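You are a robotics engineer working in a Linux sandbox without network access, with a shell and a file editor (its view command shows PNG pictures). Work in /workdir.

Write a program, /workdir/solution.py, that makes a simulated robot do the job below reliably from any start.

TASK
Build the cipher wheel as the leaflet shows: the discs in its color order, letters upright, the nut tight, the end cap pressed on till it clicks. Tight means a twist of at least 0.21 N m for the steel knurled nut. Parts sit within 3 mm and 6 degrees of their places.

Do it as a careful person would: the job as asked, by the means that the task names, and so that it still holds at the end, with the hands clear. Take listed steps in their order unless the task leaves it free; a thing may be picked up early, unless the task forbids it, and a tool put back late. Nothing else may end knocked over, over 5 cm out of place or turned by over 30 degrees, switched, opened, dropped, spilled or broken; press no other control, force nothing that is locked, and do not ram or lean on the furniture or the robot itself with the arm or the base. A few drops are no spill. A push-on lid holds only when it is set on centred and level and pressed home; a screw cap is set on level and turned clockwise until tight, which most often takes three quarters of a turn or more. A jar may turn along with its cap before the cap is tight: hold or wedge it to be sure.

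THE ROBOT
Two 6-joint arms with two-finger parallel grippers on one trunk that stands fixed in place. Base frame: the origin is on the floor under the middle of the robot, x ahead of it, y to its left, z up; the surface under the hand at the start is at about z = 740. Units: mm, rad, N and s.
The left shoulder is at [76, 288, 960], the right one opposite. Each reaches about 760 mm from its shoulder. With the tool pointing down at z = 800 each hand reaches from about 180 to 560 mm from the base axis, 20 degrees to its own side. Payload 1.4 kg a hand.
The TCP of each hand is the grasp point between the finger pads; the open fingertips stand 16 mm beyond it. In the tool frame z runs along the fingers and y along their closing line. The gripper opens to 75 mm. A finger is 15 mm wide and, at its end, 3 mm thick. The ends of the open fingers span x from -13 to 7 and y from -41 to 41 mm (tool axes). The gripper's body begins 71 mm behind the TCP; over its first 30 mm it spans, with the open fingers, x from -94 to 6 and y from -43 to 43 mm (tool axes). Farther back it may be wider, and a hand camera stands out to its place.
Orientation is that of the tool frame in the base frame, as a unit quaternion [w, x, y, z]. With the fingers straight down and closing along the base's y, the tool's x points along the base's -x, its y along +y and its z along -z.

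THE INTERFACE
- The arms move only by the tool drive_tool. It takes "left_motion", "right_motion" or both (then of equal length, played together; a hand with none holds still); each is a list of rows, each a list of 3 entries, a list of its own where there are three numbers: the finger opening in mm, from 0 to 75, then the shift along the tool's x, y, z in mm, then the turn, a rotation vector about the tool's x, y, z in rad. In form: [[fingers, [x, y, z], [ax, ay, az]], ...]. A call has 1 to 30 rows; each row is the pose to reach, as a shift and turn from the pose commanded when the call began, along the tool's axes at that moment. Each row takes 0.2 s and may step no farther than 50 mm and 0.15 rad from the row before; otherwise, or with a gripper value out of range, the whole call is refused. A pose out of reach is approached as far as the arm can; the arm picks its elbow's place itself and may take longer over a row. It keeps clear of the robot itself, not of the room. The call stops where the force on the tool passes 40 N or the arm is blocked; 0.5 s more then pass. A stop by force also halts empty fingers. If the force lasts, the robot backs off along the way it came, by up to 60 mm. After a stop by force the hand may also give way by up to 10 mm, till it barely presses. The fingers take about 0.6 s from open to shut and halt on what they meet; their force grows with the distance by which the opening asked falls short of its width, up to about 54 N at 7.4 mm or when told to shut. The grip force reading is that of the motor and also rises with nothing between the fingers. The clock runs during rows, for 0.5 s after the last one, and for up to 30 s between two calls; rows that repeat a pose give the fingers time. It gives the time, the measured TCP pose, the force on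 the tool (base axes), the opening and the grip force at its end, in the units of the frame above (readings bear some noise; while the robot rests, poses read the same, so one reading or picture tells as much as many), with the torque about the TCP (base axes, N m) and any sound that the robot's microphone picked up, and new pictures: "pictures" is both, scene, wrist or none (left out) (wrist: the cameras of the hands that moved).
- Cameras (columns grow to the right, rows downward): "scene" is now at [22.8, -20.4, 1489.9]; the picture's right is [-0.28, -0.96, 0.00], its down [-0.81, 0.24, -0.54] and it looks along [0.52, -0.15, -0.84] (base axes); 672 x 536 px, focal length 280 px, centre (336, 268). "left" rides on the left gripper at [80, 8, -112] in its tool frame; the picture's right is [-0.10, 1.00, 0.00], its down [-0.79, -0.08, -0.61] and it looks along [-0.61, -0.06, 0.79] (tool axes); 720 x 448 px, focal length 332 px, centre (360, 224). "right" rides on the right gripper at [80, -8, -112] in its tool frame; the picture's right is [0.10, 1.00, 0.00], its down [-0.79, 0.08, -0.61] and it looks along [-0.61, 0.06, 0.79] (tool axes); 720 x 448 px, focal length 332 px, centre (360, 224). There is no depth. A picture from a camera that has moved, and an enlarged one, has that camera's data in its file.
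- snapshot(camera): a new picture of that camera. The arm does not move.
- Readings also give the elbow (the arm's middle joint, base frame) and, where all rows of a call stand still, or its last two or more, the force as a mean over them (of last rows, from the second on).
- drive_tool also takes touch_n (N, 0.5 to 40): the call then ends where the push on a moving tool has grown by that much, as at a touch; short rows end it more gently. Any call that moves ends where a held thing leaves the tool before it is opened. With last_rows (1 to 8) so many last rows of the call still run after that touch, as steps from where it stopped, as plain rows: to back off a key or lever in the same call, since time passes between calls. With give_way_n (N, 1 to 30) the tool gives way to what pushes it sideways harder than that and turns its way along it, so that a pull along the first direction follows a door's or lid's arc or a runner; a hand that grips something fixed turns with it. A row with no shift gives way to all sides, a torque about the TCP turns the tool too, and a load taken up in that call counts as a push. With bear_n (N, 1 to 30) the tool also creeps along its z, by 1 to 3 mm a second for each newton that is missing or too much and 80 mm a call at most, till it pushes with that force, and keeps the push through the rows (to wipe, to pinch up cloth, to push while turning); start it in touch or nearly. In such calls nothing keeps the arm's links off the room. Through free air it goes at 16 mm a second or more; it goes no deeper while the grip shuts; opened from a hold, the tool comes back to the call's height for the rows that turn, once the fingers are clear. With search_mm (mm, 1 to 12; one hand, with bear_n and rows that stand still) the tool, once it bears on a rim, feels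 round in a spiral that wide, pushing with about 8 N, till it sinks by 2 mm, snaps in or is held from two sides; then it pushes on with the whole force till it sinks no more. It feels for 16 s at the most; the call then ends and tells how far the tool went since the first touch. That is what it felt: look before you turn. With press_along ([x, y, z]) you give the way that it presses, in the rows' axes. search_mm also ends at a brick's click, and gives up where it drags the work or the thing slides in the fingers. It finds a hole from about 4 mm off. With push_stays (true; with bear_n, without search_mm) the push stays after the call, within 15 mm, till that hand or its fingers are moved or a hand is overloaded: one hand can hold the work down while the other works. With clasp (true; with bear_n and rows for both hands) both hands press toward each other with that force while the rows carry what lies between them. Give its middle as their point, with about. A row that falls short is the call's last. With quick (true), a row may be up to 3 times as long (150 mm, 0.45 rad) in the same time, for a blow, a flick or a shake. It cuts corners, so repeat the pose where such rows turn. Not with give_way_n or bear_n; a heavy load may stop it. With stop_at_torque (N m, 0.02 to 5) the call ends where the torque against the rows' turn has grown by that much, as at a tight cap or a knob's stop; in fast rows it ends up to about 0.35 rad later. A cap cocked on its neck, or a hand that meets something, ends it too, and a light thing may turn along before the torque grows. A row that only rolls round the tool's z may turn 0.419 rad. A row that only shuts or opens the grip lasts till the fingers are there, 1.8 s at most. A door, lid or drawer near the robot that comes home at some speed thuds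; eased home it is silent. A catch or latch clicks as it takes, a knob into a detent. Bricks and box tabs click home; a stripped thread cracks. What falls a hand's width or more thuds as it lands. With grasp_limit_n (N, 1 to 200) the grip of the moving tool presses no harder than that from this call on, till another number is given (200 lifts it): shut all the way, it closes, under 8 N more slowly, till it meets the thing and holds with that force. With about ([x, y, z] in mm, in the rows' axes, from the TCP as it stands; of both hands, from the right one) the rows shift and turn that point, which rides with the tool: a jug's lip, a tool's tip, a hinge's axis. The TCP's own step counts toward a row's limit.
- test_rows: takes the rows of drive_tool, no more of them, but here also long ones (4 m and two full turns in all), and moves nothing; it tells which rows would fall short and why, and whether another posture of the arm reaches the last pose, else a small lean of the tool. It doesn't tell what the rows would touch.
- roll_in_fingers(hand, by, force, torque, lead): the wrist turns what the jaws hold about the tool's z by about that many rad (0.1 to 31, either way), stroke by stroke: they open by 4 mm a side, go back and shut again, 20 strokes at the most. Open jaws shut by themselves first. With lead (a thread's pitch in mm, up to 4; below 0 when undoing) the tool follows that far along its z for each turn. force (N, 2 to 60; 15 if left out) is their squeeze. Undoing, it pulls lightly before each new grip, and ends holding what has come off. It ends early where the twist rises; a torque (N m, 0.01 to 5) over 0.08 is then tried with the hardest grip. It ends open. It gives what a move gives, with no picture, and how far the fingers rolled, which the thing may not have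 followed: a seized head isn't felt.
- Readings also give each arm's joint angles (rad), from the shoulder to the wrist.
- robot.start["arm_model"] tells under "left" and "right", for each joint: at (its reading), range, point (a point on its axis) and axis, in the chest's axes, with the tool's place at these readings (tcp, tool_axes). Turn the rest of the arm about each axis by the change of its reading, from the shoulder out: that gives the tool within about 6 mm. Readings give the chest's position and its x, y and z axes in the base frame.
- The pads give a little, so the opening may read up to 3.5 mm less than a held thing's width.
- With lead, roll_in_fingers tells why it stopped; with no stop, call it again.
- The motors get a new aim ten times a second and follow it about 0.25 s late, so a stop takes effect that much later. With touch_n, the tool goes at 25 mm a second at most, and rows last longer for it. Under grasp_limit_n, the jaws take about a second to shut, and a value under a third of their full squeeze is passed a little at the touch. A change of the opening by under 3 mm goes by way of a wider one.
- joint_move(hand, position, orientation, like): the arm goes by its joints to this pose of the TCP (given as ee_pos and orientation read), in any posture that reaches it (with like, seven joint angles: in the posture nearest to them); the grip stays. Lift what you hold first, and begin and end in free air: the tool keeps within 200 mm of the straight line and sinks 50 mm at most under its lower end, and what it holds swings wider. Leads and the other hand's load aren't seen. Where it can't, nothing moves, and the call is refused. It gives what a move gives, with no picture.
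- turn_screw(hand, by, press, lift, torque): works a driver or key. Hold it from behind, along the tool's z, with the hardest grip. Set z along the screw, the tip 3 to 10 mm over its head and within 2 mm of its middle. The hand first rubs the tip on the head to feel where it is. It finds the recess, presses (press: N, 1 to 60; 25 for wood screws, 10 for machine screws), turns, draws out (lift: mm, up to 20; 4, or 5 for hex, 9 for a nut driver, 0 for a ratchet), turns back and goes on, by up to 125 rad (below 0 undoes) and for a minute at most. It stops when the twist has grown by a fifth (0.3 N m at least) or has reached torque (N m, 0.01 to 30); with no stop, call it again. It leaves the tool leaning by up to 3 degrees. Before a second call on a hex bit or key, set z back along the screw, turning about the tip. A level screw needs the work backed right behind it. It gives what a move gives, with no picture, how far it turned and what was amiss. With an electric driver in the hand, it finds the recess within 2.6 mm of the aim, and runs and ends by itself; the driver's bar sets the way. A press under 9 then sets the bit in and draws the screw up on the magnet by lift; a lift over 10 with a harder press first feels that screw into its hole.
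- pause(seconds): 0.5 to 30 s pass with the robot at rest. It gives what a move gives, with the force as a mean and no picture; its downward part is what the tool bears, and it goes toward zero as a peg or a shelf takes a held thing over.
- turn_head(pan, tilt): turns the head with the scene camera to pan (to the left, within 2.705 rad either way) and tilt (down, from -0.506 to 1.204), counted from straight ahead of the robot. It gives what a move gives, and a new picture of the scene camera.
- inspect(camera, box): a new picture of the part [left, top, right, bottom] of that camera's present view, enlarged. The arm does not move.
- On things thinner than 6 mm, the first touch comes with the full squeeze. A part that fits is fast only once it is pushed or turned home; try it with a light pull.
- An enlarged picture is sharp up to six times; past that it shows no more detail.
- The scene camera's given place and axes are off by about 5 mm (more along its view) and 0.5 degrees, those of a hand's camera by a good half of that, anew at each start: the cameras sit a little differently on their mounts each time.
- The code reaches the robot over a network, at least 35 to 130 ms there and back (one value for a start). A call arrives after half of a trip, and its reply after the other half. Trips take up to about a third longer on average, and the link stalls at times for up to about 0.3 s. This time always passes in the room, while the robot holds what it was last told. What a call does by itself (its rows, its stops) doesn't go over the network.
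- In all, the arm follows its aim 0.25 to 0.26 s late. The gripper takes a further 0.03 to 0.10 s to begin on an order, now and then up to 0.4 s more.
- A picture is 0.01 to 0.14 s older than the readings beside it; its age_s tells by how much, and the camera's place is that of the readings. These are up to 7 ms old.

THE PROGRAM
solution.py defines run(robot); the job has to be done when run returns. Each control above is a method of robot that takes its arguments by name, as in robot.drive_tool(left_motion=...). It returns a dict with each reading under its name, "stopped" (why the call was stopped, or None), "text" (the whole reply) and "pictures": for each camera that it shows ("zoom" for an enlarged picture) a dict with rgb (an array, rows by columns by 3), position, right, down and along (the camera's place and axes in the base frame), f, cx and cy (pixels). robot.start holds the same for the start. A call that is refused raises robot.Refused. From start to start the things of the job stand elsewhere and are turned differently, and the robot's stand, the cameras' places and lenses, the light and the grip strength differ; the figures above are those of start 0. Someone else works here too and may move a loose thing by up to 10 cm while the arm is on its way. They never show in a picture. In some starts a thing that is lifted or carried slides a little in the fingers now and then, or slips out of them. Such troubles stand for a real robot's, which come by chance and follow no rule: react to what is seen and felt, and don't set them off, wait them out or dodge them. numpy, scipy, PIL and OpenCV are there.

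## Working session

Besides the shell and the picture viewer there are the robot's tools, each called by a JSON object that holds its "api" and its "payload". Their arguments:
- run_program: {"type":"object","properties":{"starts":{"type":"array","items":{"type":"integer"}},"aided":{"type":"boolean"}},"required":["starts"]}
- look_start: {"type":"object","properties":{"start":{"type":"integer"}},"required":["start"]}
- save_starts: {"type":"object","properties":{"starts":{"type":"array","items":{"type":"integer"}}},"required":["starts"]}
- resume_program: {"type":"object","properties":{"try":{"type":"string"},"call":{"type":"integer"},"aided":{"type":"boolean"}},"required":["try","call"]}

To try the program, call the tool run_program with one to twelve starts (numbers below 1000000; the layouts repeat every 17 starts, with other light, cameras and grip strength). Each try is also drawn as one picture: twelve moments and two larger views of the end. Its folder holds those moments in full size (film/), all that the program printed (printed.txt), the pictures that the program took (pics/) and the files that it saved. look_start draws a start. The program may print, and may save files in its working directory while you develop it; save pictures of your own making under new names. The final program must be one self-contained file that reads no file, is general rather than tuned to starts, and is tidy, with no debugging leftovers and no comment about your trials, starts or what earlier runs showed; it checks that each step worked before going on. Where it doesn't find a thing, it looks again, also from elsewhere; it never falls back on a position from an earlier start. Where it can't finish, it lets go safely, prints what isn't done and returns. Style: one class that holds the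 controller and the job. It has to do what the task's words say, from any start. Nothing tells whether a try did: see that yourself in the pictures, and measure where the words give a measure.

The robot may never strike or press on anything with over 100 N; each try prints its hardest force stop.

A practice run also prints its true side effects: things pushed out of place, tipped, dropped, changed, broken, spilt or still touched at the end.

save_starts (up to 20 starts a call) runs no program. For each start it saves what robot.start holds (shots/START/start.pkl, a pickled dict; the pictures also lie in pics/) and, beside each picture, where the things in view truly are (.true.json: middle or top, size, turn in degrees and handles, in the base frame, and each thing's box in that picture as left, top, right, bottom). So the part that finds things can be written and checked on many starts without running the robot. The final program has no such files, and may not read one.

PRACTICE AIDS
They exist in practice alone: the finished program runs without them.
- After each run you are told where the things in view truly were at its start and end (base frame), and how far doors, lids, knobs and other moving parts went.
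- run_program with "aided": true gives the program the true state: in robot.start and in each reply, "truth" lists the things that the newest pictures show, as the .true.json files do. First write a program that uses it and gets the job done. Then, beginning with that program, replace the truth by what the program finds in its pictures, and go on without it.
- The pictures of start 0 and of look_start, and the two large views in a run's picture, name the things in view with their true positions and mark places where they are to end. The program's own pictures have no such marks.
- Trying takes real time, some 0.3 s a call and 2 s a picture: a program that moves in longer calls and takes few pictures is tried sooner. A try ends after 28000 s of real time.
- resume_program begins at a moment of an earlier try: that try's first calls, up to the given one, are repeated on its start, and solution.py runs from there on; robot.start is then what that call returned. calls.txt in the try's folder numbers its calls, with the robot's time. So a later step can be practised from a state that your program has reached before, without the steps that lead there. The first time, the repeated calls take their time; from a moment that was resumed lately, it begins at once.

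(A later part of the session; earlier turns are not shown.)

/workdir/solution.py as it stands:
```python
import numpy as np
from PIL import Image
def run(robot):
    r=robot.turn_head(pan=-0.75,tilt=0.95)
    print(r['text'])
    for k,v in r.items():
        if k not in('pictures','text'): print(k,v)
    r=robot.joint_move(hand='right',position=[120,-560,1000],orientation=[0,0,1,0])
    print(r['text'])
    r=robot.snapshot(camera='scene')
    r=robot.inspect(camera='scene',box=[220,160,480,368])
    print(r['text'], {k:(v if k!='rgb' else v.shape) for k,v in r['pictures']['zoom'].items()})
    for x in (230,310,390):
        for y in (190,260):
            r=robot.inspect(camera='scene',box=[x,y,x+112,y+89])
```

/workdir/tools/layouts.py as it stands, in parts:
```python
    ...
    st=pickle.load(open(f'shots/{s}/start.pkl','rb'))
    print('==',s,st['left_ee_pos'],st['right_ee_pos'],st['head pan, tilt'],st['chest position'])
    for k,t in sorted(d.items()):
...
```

View /workdir/view/scenes1.png

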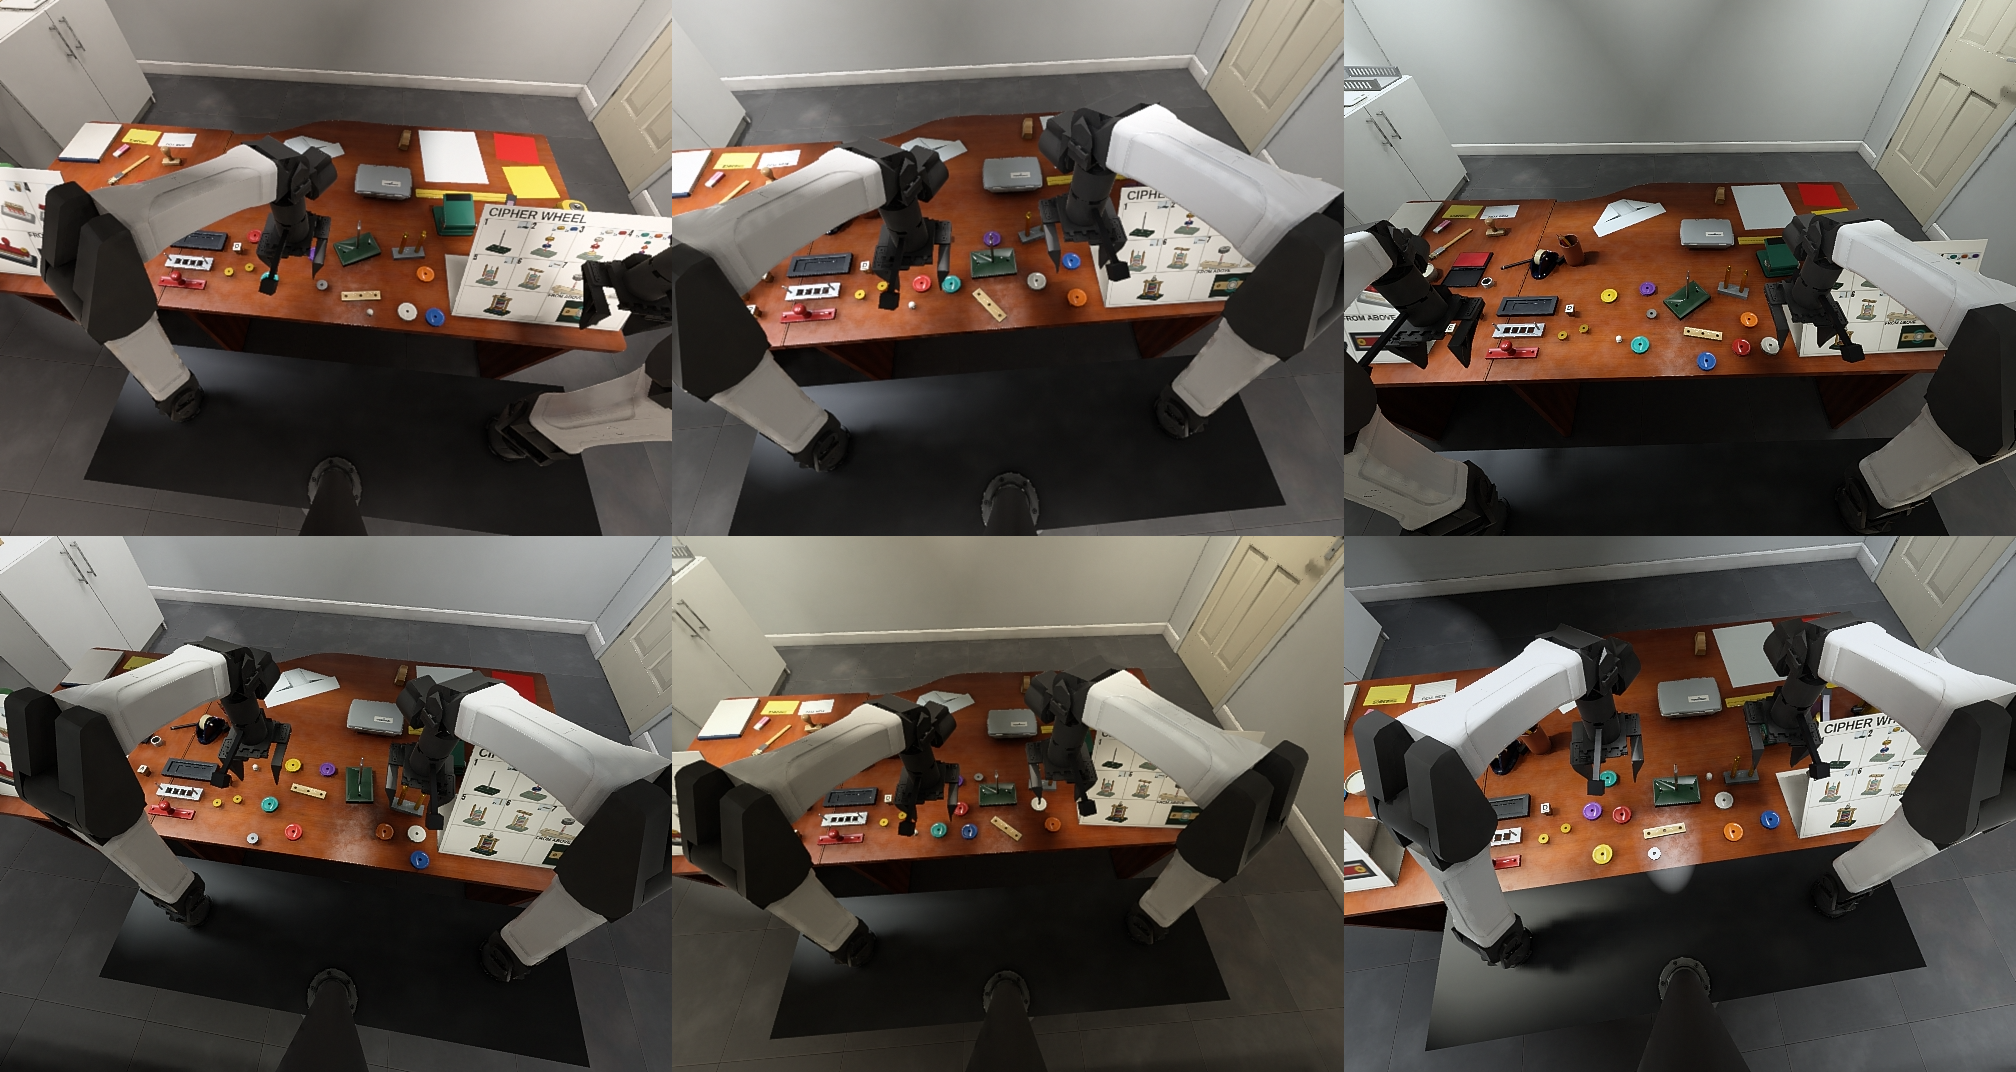

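```bash
cd /workdir; ls runs/003_start3 runs/003_start3/pics runs/003_start3/film; cat runs/003_start3/calls.txt
```

```text
runs/003_start3:
calls.txt
film
film.png
pics
printed.txt
solution.py

runs/003_start3/film:
00_0s.png
01_0s.png
02_2s.png
03_2s.png
04_2s.png
05_2s.png
06_3s.png
07_3s.png
08_3s.png
09_3s.png
10_4s.png
11_4s.png

runs/003_start3/pics:
000_left.json
000_left.png
000_right.json
000_right.png
000_scene.json
000_scene.png
001_scene.json
001_scene.png
003_scene.json
003_scene.png
004_zoom.json
004_zoom.png
005_zoom.json
005_zoom.png
006_zoom.json
006_zoom.png
007_zoom.json
007_zoom.png
008_zoom.json
008_zoom.png
009_zoom.json
009_zoom.png
010_zoom.json
010_zoom.png
1 1.7 s turn_head
2 3.0 s joint_move
3 3.1 s snapshot
4 3.2 s inspect
5 3.3 s inspect
6 3.4 s inspect
7 3.5 s inspect
8 3.6 s inspect
9 3.7 s inspect
10 3.8 s inspect
```

View /workdir/runs/003_start3/film.png

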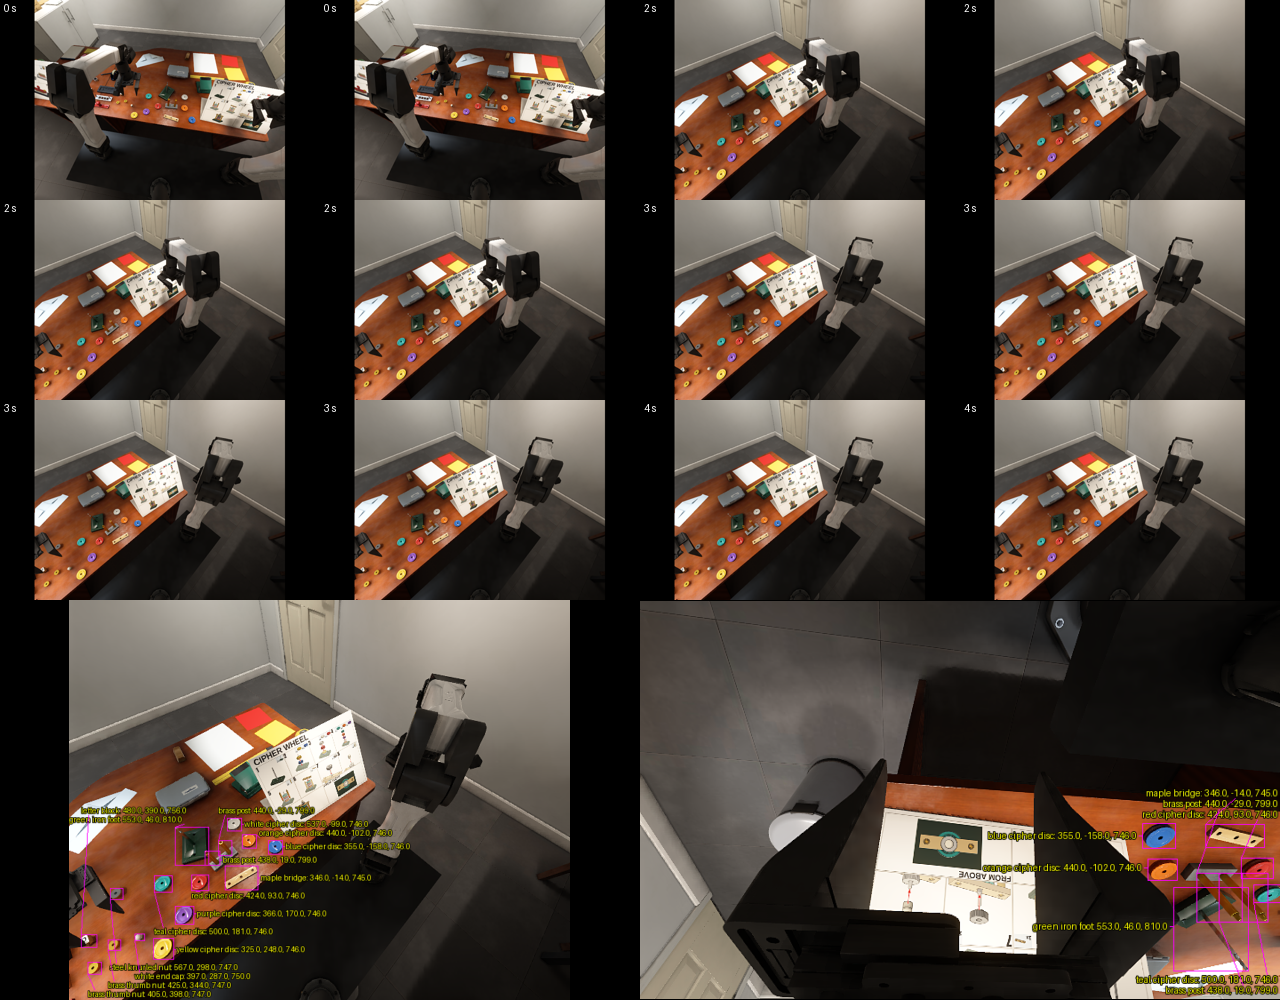

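```bash
cd /workdir; cat > tools/mont.py <<'E'
import sys,numpy as np
from PIL import Image,ImageDraw
# usage: mont.py out cols scale files...
out,cols,scale=sys.argv[1],int(sys.argv[2]),float(sys.argv[3])
ims=[Image.open(f).convert('RGB') for f in sys.argv[4:]]
w=int(max(i.width for i in ims)*scale);h=int(max(i.height for i in ims)*scale)
rows=(len(ims)+cols-1)//cols
M=Image.new('RGB',(w*cols,h*rows))
for k,(i,f) in enumerate(zip(ims,sys.argv[4:])):
    i=i.resize((int(i.width*scale),int(i.height*scale)),Image.LANCZOS)
    ImageDraw.Draw(i).text((3,3),f.split('/')[-1][:-4],fill=(255,255,0))
    M.paste(i,((k%cols)*w,(k//cols)*h))
M.save(out)
E
P=runs/003_start3/pics; python3 tools/mont.py view/a.png 3 1 $P/005_zoom.png $P/007_zoom.png $P/009_zoom.png $P/006_zoom.png $P/008_zoom.png $P/004_zoom.png
```

```text
(no output)
```

View /workdir/view/a.png

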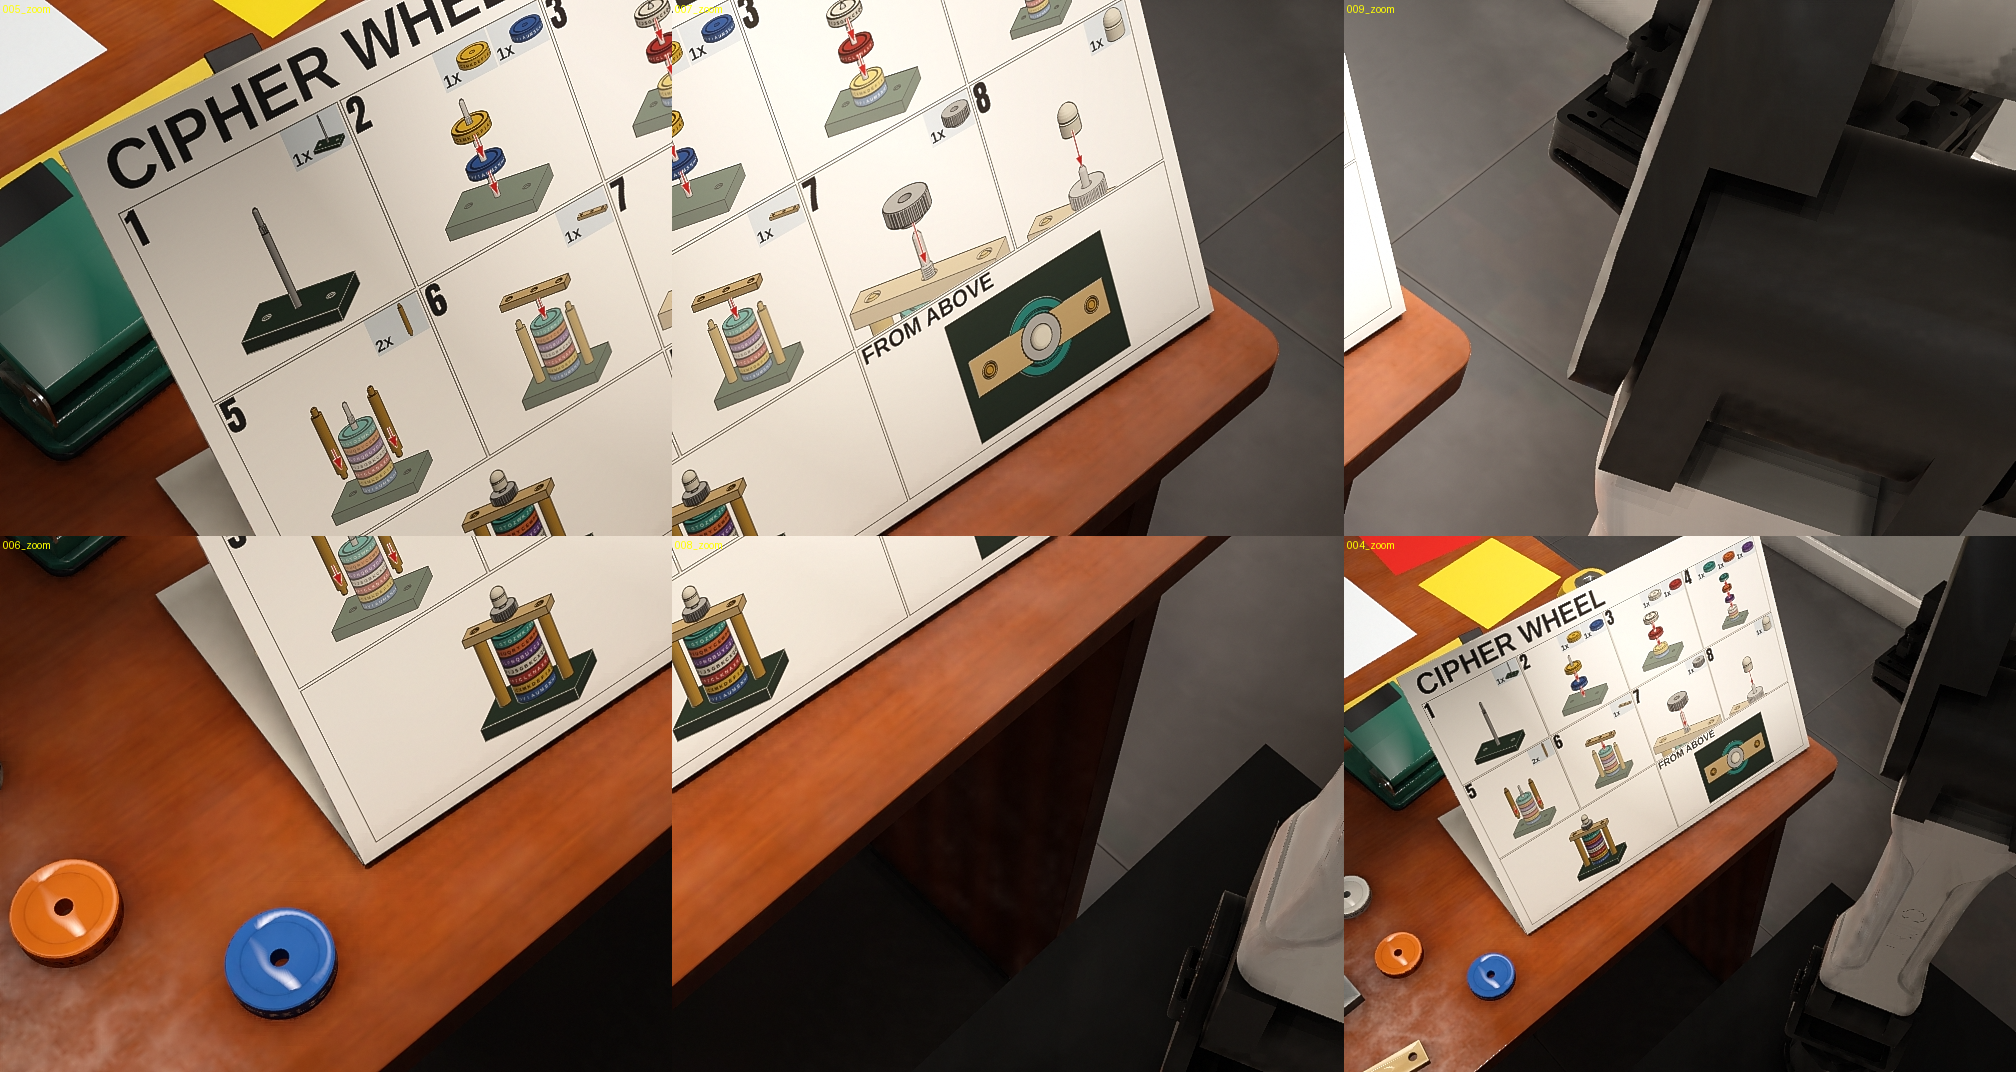

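```bash
cd /workdir; grep -v "==" view/layouts.txt | awk '{print $(NF-2)}' | sort | uniq -c; cat > tools/kin0.py <<'E'
import pickle,numpy as np
from scipy.spatial.transform import Rotation as Rot
np.set_printoptions(precision=2,suppress=True)
def fk(m,q):
    R=np.eye(3);t=np.zeros(3);pts=[];axs=[]
    for i in range(7):
        a=np.array(m['axis'][i]);p=np.array(m['point'][i])
        pts.append(R@p+t);axs.append(R@a)
        if np.linalg.norm(a)<.5: continue
        Ri=Rot.from_rotvec(a/np.linalg.norm(a)*(q[i]-m['at'][i])).as_matrix()
        t=t+R@(p-Ri@p);R=R@Ri
    return R@np.array(m['tcp'])+t,R@np.array(m['tool_axes']).T,np.array(pts),np.array(axs)
for s in (0,1,5):
  st=pickle.load(open(f'shots/{s}/start.pkl','rb'))
  for h in ('left','right'):
    m=st['arm_model'][h]
    p,R,pts,axs=fk(m,[0,0,0,np.pi/2,0,np.pi/2,0])
    print(h,p,R.T.ravel());print(pts.ravel());print(axs.ravel())
E
python3 tools/kin0.py; python3 - <<'E'
import json
for s in range(17):
    print(s,[t['name'].split()[0] for t in json.load(open(f'/workdir/shots/{s}/pics/000_scene.true.json'))['things'] if 'disc' in t['name']])
E
python3 -c "
import cv2,scipy,numpy;print(cv2.__version__,scipy.__version__,numpy.__version__)
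import importlib
for m in ('matplotlib','sklearn','torch','skimage','mujoco','numba'):
    print(m, importlib.util.find_spec(m) is not None)"; which gcc g++
```

```text
    270 0
      1 155
      1 158
left [565.31 300.02 280.02] [ 0. -0. -1.  0.  1. -0.  1. -0.  0.]
[ 60.   300.   -40.9   80.01 300.     0.    80.01 300.     0.    79.94
 299.98 264.02 325.   300.04 323.98 398.98 300.03 363.46 434.3  299.98
 323.98]
[ 0.  0. -1. -0.  1.  0.  0.  0.  0. -0.  1.  0. -0.  1.  0. -0. -0.  1.
 -1.  0. -0.]
right [ 565.35 -300.    280.07] [ 0.  0. -1.  0.  1.  0.  1. -0.  0.]
[  60.   -300.    -40.9    80.03 -299.99    0.     80.03 -299.99    0.
   80.05 -299.95  264.04  324.99 -299.97  324.03  399.05 -299.98  363.57
  434.29 -300.01  324.09]
[ 0.  0.  1. -0.  1.  0.  0.  0.  0. -0.  1. -0. -0.  1.  0.  0.  0. -1.
  1. -0.  0.]
left [565.35 300.05 279.98] [ 0. -0. -1. -0.  1. -0.  1.  0.  0.]
[ 60.   300.   -40.9   80.04 299.97   0.    80.04 299.97   0.    79.97
 300.02 264.03 325.01 299.95 324.03 398.97 299.97 363.48 434.31 299.96
 323.96]
[ 0.  0. -1. -0.  1.  0.  0.  0.  0. -0.  1.  0. -0.  1.  0. -0. -0.  1.
 -1. -0. -0.]
right [ 565.26 -300.    280.06] [ 0.  0. -1. -0.  1.  0.  1.  0.  0.]
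[  60.   -300.    -40.9    79.98 -300.02    0.     79.98 -300.02    0.
   80.04 -299.98  264.02  324.97 -300.    324.    398.99 -300.01  363.5
  434.27 -299.97  324.01]
[ 0.  0.  1.  0.  1.  0.  0.  0.  0.  0.  1. -0.  0.  1.  0. -0.  0. -1.
  1.  0.  0.]
left [565.29 299.99 280.01] [-0. -0. -1. -0.  1. -0.  1.  0. -0.]
[ 60.   300.   -40.9   79.99 300.02   0.    79.99 300.02   0.    80.04
 300.03 263.98 324.99 299.97 323.96 398.98 300.01 363.51 434.29 300.05
 324.02]
[ 0.  0. -1. -0.  1.  0.  0.  0.  0. -0.  1.  0. -0.  1. -0.  0.  0.  1.
 -1. -0.  0.]
right [ 565.24 -300.02  279.99] [-0. -0. -1. -0.  1. -0.  1.  0. -0.]
[  60.   -300.    -40.9    80.03 -299.95    0.     80.03 -299.95    0.
   80.01 -299.93  263.96  325.01 -299.9   323.96  398.99 -300.02  363.48
  434.31 -299.99  324.01]
[ 0.  0.  1. -0.  1.  0.  0.  0.  0. -0.  1. -0. -0.  1. -0. -0. -0. -1.
  1.  0. -0.]
0 ['blue', 'yellow', 'red', 'white', 'purple', 'orange', 'teal']
1 ['blue', 'yellow', 'red', 'white', 'purple', 'orange', 'teal']
2 ['blue', 'yellow', 'red', 'white', 'purple', 'orange', 'teal']
3 ['blue', 'yellow', 'red', 'white', 'purple', 'orange', 'teal']
4 ['blue', 'yellow', 'red', 'white', 'purple', 'orange', 'teal']
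5 ['blue', 'yellow', 'red', 'white', 'purple', 'orange', 'teal']
6 ['blue', 'yellow', 'red', 'white', 'purple', 'orange', 'teal']
7 ['blue', 'yellow', 'red', 'white', 'purple', 'orange', 'teal']
8 ['blue', 'yellow', 'red', 'white', 'purple', 'orange', 'teal']
9 ['blue', 'yellow', 'red', 'white', 'purple', 'orange', 'teal']
10 ['blue', 'yellow', 'red', 'white', 'purple', 'orange', 'teal']
11 ['blue', 'yellow', 'red', 'white', 'purple', 'orange', 'teal']
12 ['blue', 'yellow', 'red', 'white', 'purple', 'orange', 'teal']
13 ['blue', 'yellow', 'red', 'white', 'purple', 'orange', 'teal']
14 ['blue', 'yellow', 'red', 'white', 'purple', 'orange', 'teal']
15 ['blue', 'yellow', 'red', 'white', 'purple', 'orange', 'teal']
16 ['blue', 'yellow', 'red', 'white', 'purple', 'orange', 'teal']
4.12.0 1.16.1 2.3.5
matplotlib False
sklearn False
torch False
skimage False
mujoco True
numba Falsewhich: no gcc in (/usr/local/sbin:/usr/local/bin:/usr/sbin:/usr/bin:/sbin:/bin)
which: no g++ in (/usr/local/sbin:/usr/local/bin:/usr/sbin:/usr/bin:/sbin:/bin)
```

```bash
cd /workdir; grep -E " 15[58] \[" view/layouts.txt; mkdir -p dev; cat > dev/base.py <<'E'
import numpy as np, pickle, math
from scipy.spatial.transform import Rotation as Rot
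np.set_printoptions(precision=2,suppress=True,linewidth=160)
def ori(yaw,tilt=0.):
    c,s,C,S=math.cos(yaw),math.sin(yaw),math.cos(tilt),math.sin(tilt)
    return np.array([[-C*c,-s,S*c],[-C*s,c,S*s],[-S,0,-C]])
def qm(q): return Rot.from_quat([q[1],q[2],q[3],q[0]]).as_matrix()
def mq(R):
    q=Rot.from_matrix(R).as_quat(); return [float(q[3]),float(q[0]),float(q[1]),float(q[2])]
D=math.radians
class X:
    def __init__(s,robot):
        s.r=robot; s.last=robot.start; s.log=[]; s.n=0
        s.cmd={h:s.pose(h) for h in('left','right')}
        s.g={'left':75,'right':75}
        s.truth={}
        s.take(robot.start,'start')
    def take(s,r,tag):
        if 'left_ee_pos' in r: s.last=r
        for t in r.get('truth',[]) or []: s.truth[t['name']]=t
        s.log.append((s.n,tag,{k:v for k,v in r.items() if k!='pictures'},{h:s.cmd[h] for h in s.cmd}))
        pickle.dump(s.log,open('log.pkl','wb'))
        s.n+=1
        return r
    def pose(s,h): return np.array(s.last[h+'_ee_pos'],float),qm(s.last[h+'_orientation'])
    def rep(s,h,tag=''):
        p,R=s.pose(h);c,Rc=s.cmd[h];r=s.last
        print(s.n-1,tag,h,'t',r['t'],'p',p,'err',p-c,'rot',np.degrees(Rot.from_matrix(R@Rc.T).as_rotvec()),'F',r[h+'_force'],'M',r[h+'_moment'],'gap',r[h+'_finger_gap'],r[h+'_finger_force'],'stop',r['stopped'])
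        ex=[l for l in r['text'].split('\n') if not l.startswith(('t:','left_','right_','chest','head pan'))]
        if ex: print('    >>',ex)
    def go(s,h,p=None,R=None,g=None,step=40,hold=0,pictures='none',**kw):
        c,Rc=s.cmd[h]
        p=c if p is None else np.array(p,float); R=Rc if R is None else R
        if g is not None: s.g[h]=g
        d=Rc.T@(p-c); w=Rot.from_matrix(Rc.T@R).as_rotvec()
        n=max(1,math.ceil(max(np.linalg.norm(d)/step,np.linalg.norm(w)/.14)))
        rows=[[s.g[h],(d*min(1,k/n)).tolist(),(w*min(1,k/n)).tolist()] for k in range(1,n+1+hold)]
        r=s.r.drive_tool(**{h+'_motion':rows},pictures=pictures,**kw)
        s.cmd[h]=(p,R); s.take(r,'go')
        s.rep(h,'go')
        if r['stopped']: s.cmd[h]=s.pose(h)
        return r
    def call(s,name,h=None,**kw):
        r=getattr(s.r,name)(**kw); s.take(r,name)
        if h: s.rep(h,name)
        return r
    def snap(s,cam):
        return s.call('snapshot',camera=cam)['pictures'][cam]
    def zoom(s,cam,pic,P,z=4):
        v=np.array(P)-pic['position']; d=v@pic['along']
        u,w=pic['cx']+pic['f']*(v@pic['right'])/d,pic['cy']+pic['f']*(v@pic['down'])/d
        H,W=pic['rgb'].shape[:2]; a,b=W/z/2,H/z/2
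        u=min(max(u,a),W-a);w=min(max(w,b),H-b)
        return s.call('inspect',camera=cam,box=[int(u-a),int(w-b),int(u+a),int(w+b)])['pictures']['zoom']
    def at(s,name): return np.array(s.truth[name]['centre'],float)
E
cat > dev/e1.py <<'E'
def run(robot):
    x=X(robot)
    L,R='left','right'
    def look(h,P,yaw,dist,tilt=0,z=3,dz=0):
        Rm=ori(yaw,tilt)
        cam=np.array([80,8 if h==L else -8,-112.]); d=np.array([-.40,0,.92])
        p=np.array(P)-Rm@(cam+d*dist)
        c=x.cmd[h][0]
        x.go(h,[c[0],c[1],max(c[2],930)])
        x.go(h,[p[0],p[1],max(p[2],930)],Rm)
        x.go(h,p)
        pic=x.snap(h); x.zoom(h,pic,P,z); return pic
    look(L,x.at('white end cap'),0,170,D(10),6)
    look(L,x.at('steel knurled nut'),0,180,D(10),5)
    look(L,x.at('yellow cipher disc'),0,180,D(20),3)
    pic=look(L,x.at('green iron foot')+[0,0,55],D(-27),190,D(25),4)
    x.zoom(L,pic,x.at('green iron foot')-[0,0,58],3)
    x.go(L,[350,300,980],ori(0))
    x.go(R,[280,-300,985])
    look(R,x.at('maple bridge'),D(30),230,0,3)
    pic=look(R,[439,-5,845],D(20),190,D(10),3)
    x.zoom(R,pic,[439,-5,756],3)
    x.go(R,[280,-300,985],ori(0))
    pic=x.call('turn_head',pan=0.1,tilt=1.0)['pictures']['scene']
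    for P in ([553,46,800],[439,-5,780],[400,250,746]): x.zoom('scene',pic,P,6)
E
cat dev/base.py dev/e1.py > solution.py
```

```text
    colored pencil [521.0, 419.0, 826.0] [8.0, 7.0, 175.0] 90.0 155 [745.0, 907.0] 
    pencil [521.0, 410.0, 827.0] [8.0, 7.0, 175.0] 91.0 158 [745.0, 910.0] 
```

{"api": "run_program", "payload": {"starts": [3], "aided": true}}

```text
start 3: the program ran to its end; ended at 33 s after 39 calls; force stops 0; side effects: none; picture: runs/004_start3/film.png
truly, at the start (base frame, mm): green iron foot middle [553.0, 46.0, 810.0], turned -24.0 degrees; blue cipher disc middle [355.0, -158.0, 746.0], turned 25.0 degrees; yellow cipher disc middle [325.0, 248.0, 746.0], turned 93.0 degrees; red cipher disc middle [424.0, 93.0, 746.0], turned -98.0 degrees; white cipher disc middle [537.0, -99.0, 746.0], turned -161.0 degrees; purple cipher disc middle [366.0, 170.0, 746.0], turned 69.0 degrees; orange cipher disc middle [440.0, -102.0, 746.0], turned -28.0 degrees; teal cipher disc middle [500.0, 181.0, 746.0], turned -15.0 degrees; brass post middle [438.0, 19.0, 799.0], turned 93.0 degrees; brass post middle [440.0, -29.0, 799.0], turned 93.0 degrees; maple bridge middle [346.0, -14.0, 745.0], turned -100.0 degrees; steel knurled nut middle [567.0, 298.0, 747.0], turned 120.0 degrees; white end cap middle [397.0, 287.0, 750.0], turned 85.0 degrees; cipher leaflet middle [447.0, -432.0, 873.0], turned -95.0 degrees; brass thumb nut middle [425.0, 344.0, 747.0], turned 90.0 degrees; brass thumb nut middle [405.0, 398.0, 747.0], turned 90.0 degrees
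truly, at the end (base frame, mm): green iron foot middle [553.0, 46.0, 810.0], turned -24.0 degrees; blue cipher disc middle [355.0, -158.0, 746.0], turned 25.0 degrees; yellow cipher disc middle [325.0, 248.0, 746.0], turned 93.0 degrees; red cipher disc middle [424.0, 93.0, 746.0], turned -98.0 degrees; white cipher disc middle [537.0, -99.0, 746.0], turned -161.0 degrees; purple cipher disc middle [366.0, 170.0, 746.0], turned 69.0 degrees; orange cipher disc middle [440.0, -102.0, 746.0], turned -28.0 degrees; teal cipher disc middle [500.0, 181.0, 746.0], turned -15.0 degrees; brass post middle [438.0, 19.0, 799.0], turned 93.0 degrees; brass post middle [440.0, -29.0, 799.0], turned 93.0 degrees; maple bridge middle [346.0, -14.0, 745.0], turned -100.0 degrees; steel knurled nut middle [567.0, 298.0, 747.0], turned 120.0 degrees; white end cap middle [397.0, 287.0, 750.0], turned 85.0 degrees; brass thumb nut middle [425.0, 344.0, 747.0], turned 90.0 degrees; cipher leaflet middle [447.0, -432.0, 873.0], turned -95.0 degrees; brass thumb nut middle [405.0, 398.0, 747.0], turned 90.0 degrees
truly, parts that move: crayon case lid turns from 0 (shut) to 115 (open) degrees: -0 at the start, -0 to -0 on the way, -0 at the end
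, -1.92]"]
17 go left t 16.6 p [512.6  50.9 930.5] err [-16.35   1.62   0.5 ] rot [-0.08 -0.28  0.34] F [-2.2, 1.7, -0.4] M [0.0, 0.0, -0.01] gap 74.7 0.1 stop None
    >> ["left joints allow a turn about the tool's z of: [2.094, -2.094]"]
18 go left t 17.4 p [510.8  50.8 921.9] err [-18.15   1.52  -1.71] rot [0.16 0.15 0.25] F [1.1, -0.1, -0.1] M [-0.01, 0.03, 0.0] gap 74.7 0.0 stop None
    >> ["left joints allow a turn about the tool's z of: [2.094, -2.094]"]
22 go left t 19.9 p [331.8 297.6 978.9] err [-18.2  -2.4  -1.1] rot [-0.23 -0.34  0.11] F [1.8, -0.4, 0.4] M [0.0, -0.02, 0.0] gap 74.7 0.1 stop None
    >> ["left joints allow a turn about the tool's z of: [2.094, -2.094]"]
23 go right t 21.3 p [ 279.8 -299.9  987.2] err [-0.2  0.1  2.2] rot [ 0.34 -0.11  0.12] F [-1.8, -0.9, -0.6] M [0.0, -0.04, 0.03] gap 75.1 0.1 stop None
    >> ["right joints allow a turn about the tool's z of: [2.094, -2.094]"]
24 go right t 22.1 p [ 279.8 -299.9  987.1] err [-0.2  0.1  2.1] rot [ 0.34 -0.11  0.12] F [0.7, 0.2, 0.0] M [0.02, -0.01, 0.01] gap 75.1 0.1 stop None
    >> ["right joints allow a turn about the tool's z of: [2.094, -2.094]"]
25 go right t 24.3 p [331.2 -14.7 928. ] err [-0.41 -1.63 -2.  ] rot [-0.11 -0.03 -0.2 ] F [-1.8, -1.8, -0.1] M [0.04, -0.03, 0.02] gap 75.1 0.1 stop None
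    >> ["right joints allow a turn about the tool's z of: [1.745, -2.443]"]
26 go right t 25.5 p [333.  -11.9 845.3] err [1.39 1.17 0.7 ] rot [ 0.03 -0.11 -0.2 ] F [-0.3, -0.1, 0.3] M [-0.02, 0.02, -0.01] gap 75.1 0.0 stop None
    >> ["right joints allow a turn about the tool's z of: [1.745, -2.443]"]
29 go right t 27.0 p [331.9 -12.4 929.6] err [ 0.29  0.67 -0.4 ] rot [-0.03  0.11 -0.09] F [-0.1, 0.5, -1.1] M [0.01, -0.01, 0.0] gap 75.1 0.0 stop None
    >> ["right joints allow a turn about the tool's z of: [1.745, -2.443]"]
30 go right t 28.3 p [432.8   1.6 930.4] err [3.08 1.46 0.4 ] rot [0.4  0.17 0.27] F [-2.9, -2.2, 0.0] M [-0.01, 0.03, 0.0] gap 75.1 0.1 stop None
    >> ["right joints allow a turn about the tool's z of: [1.745, -2.443]"]
31 go right t 29.2 p [430.7   0.2 908.8] err [0.98 0.06 1.26] rot [0.16 0.24 0.14] F [1.8, 0.6, 1.0] M [0.04, -0.01, 0.0] gap 75.1 0.1 stop None
    >> ["right joints allow a turn about the tool's z of: [1.745, -2.443]"]
35 go right t 31.9 p [ 282.6 -299.2  982.7] err [ 2.6  0.8 -2.3] rot [0. 0. 0.] F [0.7, 0.1, 0.7] M [0.02, -0.03, 0.0] gap 75.1 0.0 stop None
    >> ["right joints allow a turn about the tool's z of: [2.094, -2.094]"]
```

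```bash
cd /workdir; d=$(ls -d runs/* | tail -1); cat $d/printed.txt; ls $d $d/pics | grep -v json | tr '\n' ' '
```

```text
1 go left t 0.8 p [362.9 244.7 963.2] err [ 0.  -0.1  0.1] rot [0. 0. 0.] F [0.6, 0.8, 0.2] M [0.02, 0.03, 0.0] gap 74.7 0.1 stop None
    >> ["left joints allow a turn about the tool's z of: [2.269, -1.92]"]
2 go left t 1.8 p [400.1 278.8 930.1] err [-1.01 -0.2   0.1 ] rot [ 0.01  0.13 -0.11] F [1.8, -0.4, 0.6] M [0.01, 0.02, 0.02] gap 74.7 0.1 stop None
    >> ["left joints allow a turn about the tool's z of: [2.094, -2.094]"]
3 go left t 3.2 p [398.5 279.4 795.6] err [-2.61  0.4  -0.21] rot [ 0.01 -0.1  -0.11] F [-0.9, 0.3, 0.5] M [-0.01, 0.02, 0.0] gap 74.7 0.1 stop None
    >> ["left joints allow a turn about the tool's z of: [2.094, -2.094]"]
6 go left t 4.8 p [400.7 277.3 932. ] err [-0.41 -1.7   2.  ] rot [ 0.02  0.24 -0.23] F [-1.7, 0.1, 0.0] M [0.01, -0.02, -0.03] gap 74.7 0.1 stop None
    >> ["left joints allow a turn about the tool's z of: [2.094, -2.094]"]
7 go left t 6.4 p [548.7 289.2 931.5] err [-16.87  -0.8    1.5 ] rot [ 0.23 -0.55  0.02] F [0.1, -0.3, 0.0] M [0.01, -0.01, -0.01] gap 74.7 0.1 stop None
    >> ['left hand out of reach, approached as far as the arm can: row 5 (row 5: joint 4 at its end (1 is at the shoulder); short by 20.0 mm and 0.0 rad)', "left joints allow a turn about the tool's z of: [2.094, -2.094]"]
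8 go left t 7.8 p [545.5 287.3 802. ] err [-20.07  -2.7    0.83] rot [ 0.25 -0.33 -0.21] F [1.7, -0.2, 0.4] M [0.04, 0.02, -0.01] gap 74.7 0.2 stop None
    >> ["left joints allow a turn about the tool's z of: [2.094, -2.094]"]
11 go left t 9.4 p [549.1 288.  927.9] err [-16.47  -2.    -2.1 ] rot [ 0.24 -0.55 -0.09] F [1.3, 0.0, 0.3] M [-0.01, -0.02, -0.02] gap 74.7 0.1 stop None
    >> ["left joints allow a turn about the tool's z of: [2.094, -2.094]"]
12 go left t 11.4 p [294.4 234.7 925.2] err [-19.79  -5.3   -4.8 ] rot [-0.07 -0.04 -0.25] F [-0.1, -1.1, 1.2] M [-0.01, 0.01, -0.05] gap 74.7 0.0 stop None
    >> ["left joints allow a turn about the tool's z of: [2.443, -1.92]"]
13 go left t 12.8 p [295.3 238.3 798.1] err [-18.89  -1.7   -1.  ] rot [-0.02 -0.15  0.11] F [-0.3, -0.1, 0.8] M [0.03, 0.01, 0.02] gap 74.7 0.0 stop None
    >> ["left joints allow a turn about the tool's z of: [2.443, -1.92]"]
16 go left t 14.4 p [295.3 238.6 927.7] err [-18.89  -1.4   -2.3 ] rot [ 0.13 -0.04 -0.09] F [0.2, 0.7, -1.1] M [0.02, -0.03, -0.03] gap 74.7 0.0 stop None
    >> ["left joints allow a turn about the tool's z of: [2.443, -1.92]"]
17 go left t 16.6 p [512.6  50.9 930.5] err [-16.35   1.62   0.5 ] rot [-0.08 -0.28  0.34] F [-2.2, 1.7, -0.4] M [0.0, 0.0, -0.01] gap 74.7 0.1 stop None
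    >> ["left joints allow a turn about the tool's z of: [2.094, -2.094]"]
18 go left t 17.4 p [510.8  50.8 921.9] err [-18.15   1.52  -1.71] rot [0.16 0.15 0.25] F [1.1, -0.1, -0.1] M [-0.01, 0.03, 0.0] gap 74.7 0.0 stop None
    >> ["left joints allow a turn about the tool's z of: [2.094, -2.094]"]
22 go left t 19.9 p [331.8 297.6 978.9] err [-18.2  -2.4  -1.1] rot [-0.23 -0.34  0.11] F [1.8, -0.4, 0.4] M [0.0, -0.02, 0.0] gap 74.7 0.1 stop None
    >> ["left joints allow a turn about the tool's z of: [2.094, -2.094]"]
23 go right t 21.3 p [ 279.8 -299.9  987.2] err [-0.2  0.1  2.2] rot [ 0.34 -0.11  0.12] F [-1.8, -0.9, -0.6] M [0.0, -0.04, 0.03] gap 75.1 0.1 stop None
    >> ["right joints allow a turn about the tool's z of: [2.094, -2.094]"]
24 go right t 22.1 p [ 279.8 -299.9  987.1] err [-0.2  0.1  2.1] rot [ 0.34 -0.11  0.12] F [0.7, 0.2, 0.0] M [0.02, -0.01, 0.01] gap 75.1 0.1 stop None
    >> ["right joints allow a turn about the tool's z of: [2.094, -2.094]"]
25 go right t 24.3 p [331.2 -14.7 928. ] err [-0.41 -1.63 -2.  ] rot [-0.11 -0.03 -0.2 ] F [-1.8, -1.8, -0.1] M [0.04, -0.03, 0.02] gap 75.1 0.1 stop None
    >> ["right joints allow a turn about the tool's z of: [1.745, -2.443]"]
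26 go right t 25.5 p [333.  -11.9 845.3] err [1.39 1.17 0.7 ] rot [ 0.03 -0.11 -0.2 ] F [-0.3, -0.1, 0.3] M [-0.02, 0.02, -0.01] gap 75.1 0.0 stop None
    >> ["right joints allow a turn about the tool's z of: [1.745, -2.443]"]
29 go right t 27.0 p [331.9 -12.4 929.6] err [ 0.29  0.67 -0.4 ] rot [-0.03  0.11 -0.09] F [-0.1, 0.5, -1.1] M [0.01, -0.01, 0.0] gap 75.1 0.0 stop None
    >> ["right joints allow a turn about the tool's z of: [1.745, -2.443]"]
30 go right t 28.3 p [432.8   1.6 930.4] err [3.08 1.46 0.4 ] rot [0.4  0.17 0.27] F [-2.9, -2.2, 0.0] M [-0.01, 0.03, 0.0] gap 75.1 0.1 stop None
    >> ["right joints allow a turn about the tool's z of: [1.745, -2.443]"]
31 go right t 29.2 p [430.7   0.2 908.8] err [0.98 0.06 1.26] rot [0.16 0.24 0.14] F [1.8, 0.6, 1.0] M [0.04, -0.01, 0.0] gap 75.1 0.1 stop None
    >> ["right joints allow a turn about the tool's z of: [1.745, -2.443]"]
35 go right t 31.9 p [ 282.6 -299.2  982.7] err [ 2.6  0.8 -2.3] rot [0. 0. 0.] F [0.7, 0.1, 0.7] M [0.02, -0.03, 0.0] gap 75.1 0.0 stop None
    >> ["right joints allow a turn about the tool's z of: [2.094, -2.094]"]
runs/004_start3: calls.txt film film.png log.pkl pics printed.txt solution.py  runs/004_start3/pics: 000_left.png 000_right.png 000_scene.png 004_left.png 005_zoom.png 010_left.png 011_zoom.png 016_left.png 017_zoom.png 021_left.png 022_zoom.png 023_zoom.png 031_right.png 032_zoom.png 036_right.png 037_zoom.png 038_zoom.png 041_scene.png 042_zoom.png 043_zoom.png 044_zoom.png 
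```

```bash
cd /workdir; P=runs/004_start3/pics; python3 tools/mont.py view/a.png 3 0.93 $P/004_left.png $P/005_zoom.png $P/010_left.png $P/011_zoom.png $P/016_left.png $P/017_zoom.png $P/021_left.png $P/022_zoom.png $P/023_zoom.png;  python3 tools/mont.py view/b.png 3 0.93 $P/031_right.png $P/032_zoom.png $P/036_right.png $P/037_zoom.png $P/038_zoom.png $P/041_scene.png $P/04[234]_zoom.png
```

```text
(no output)
```

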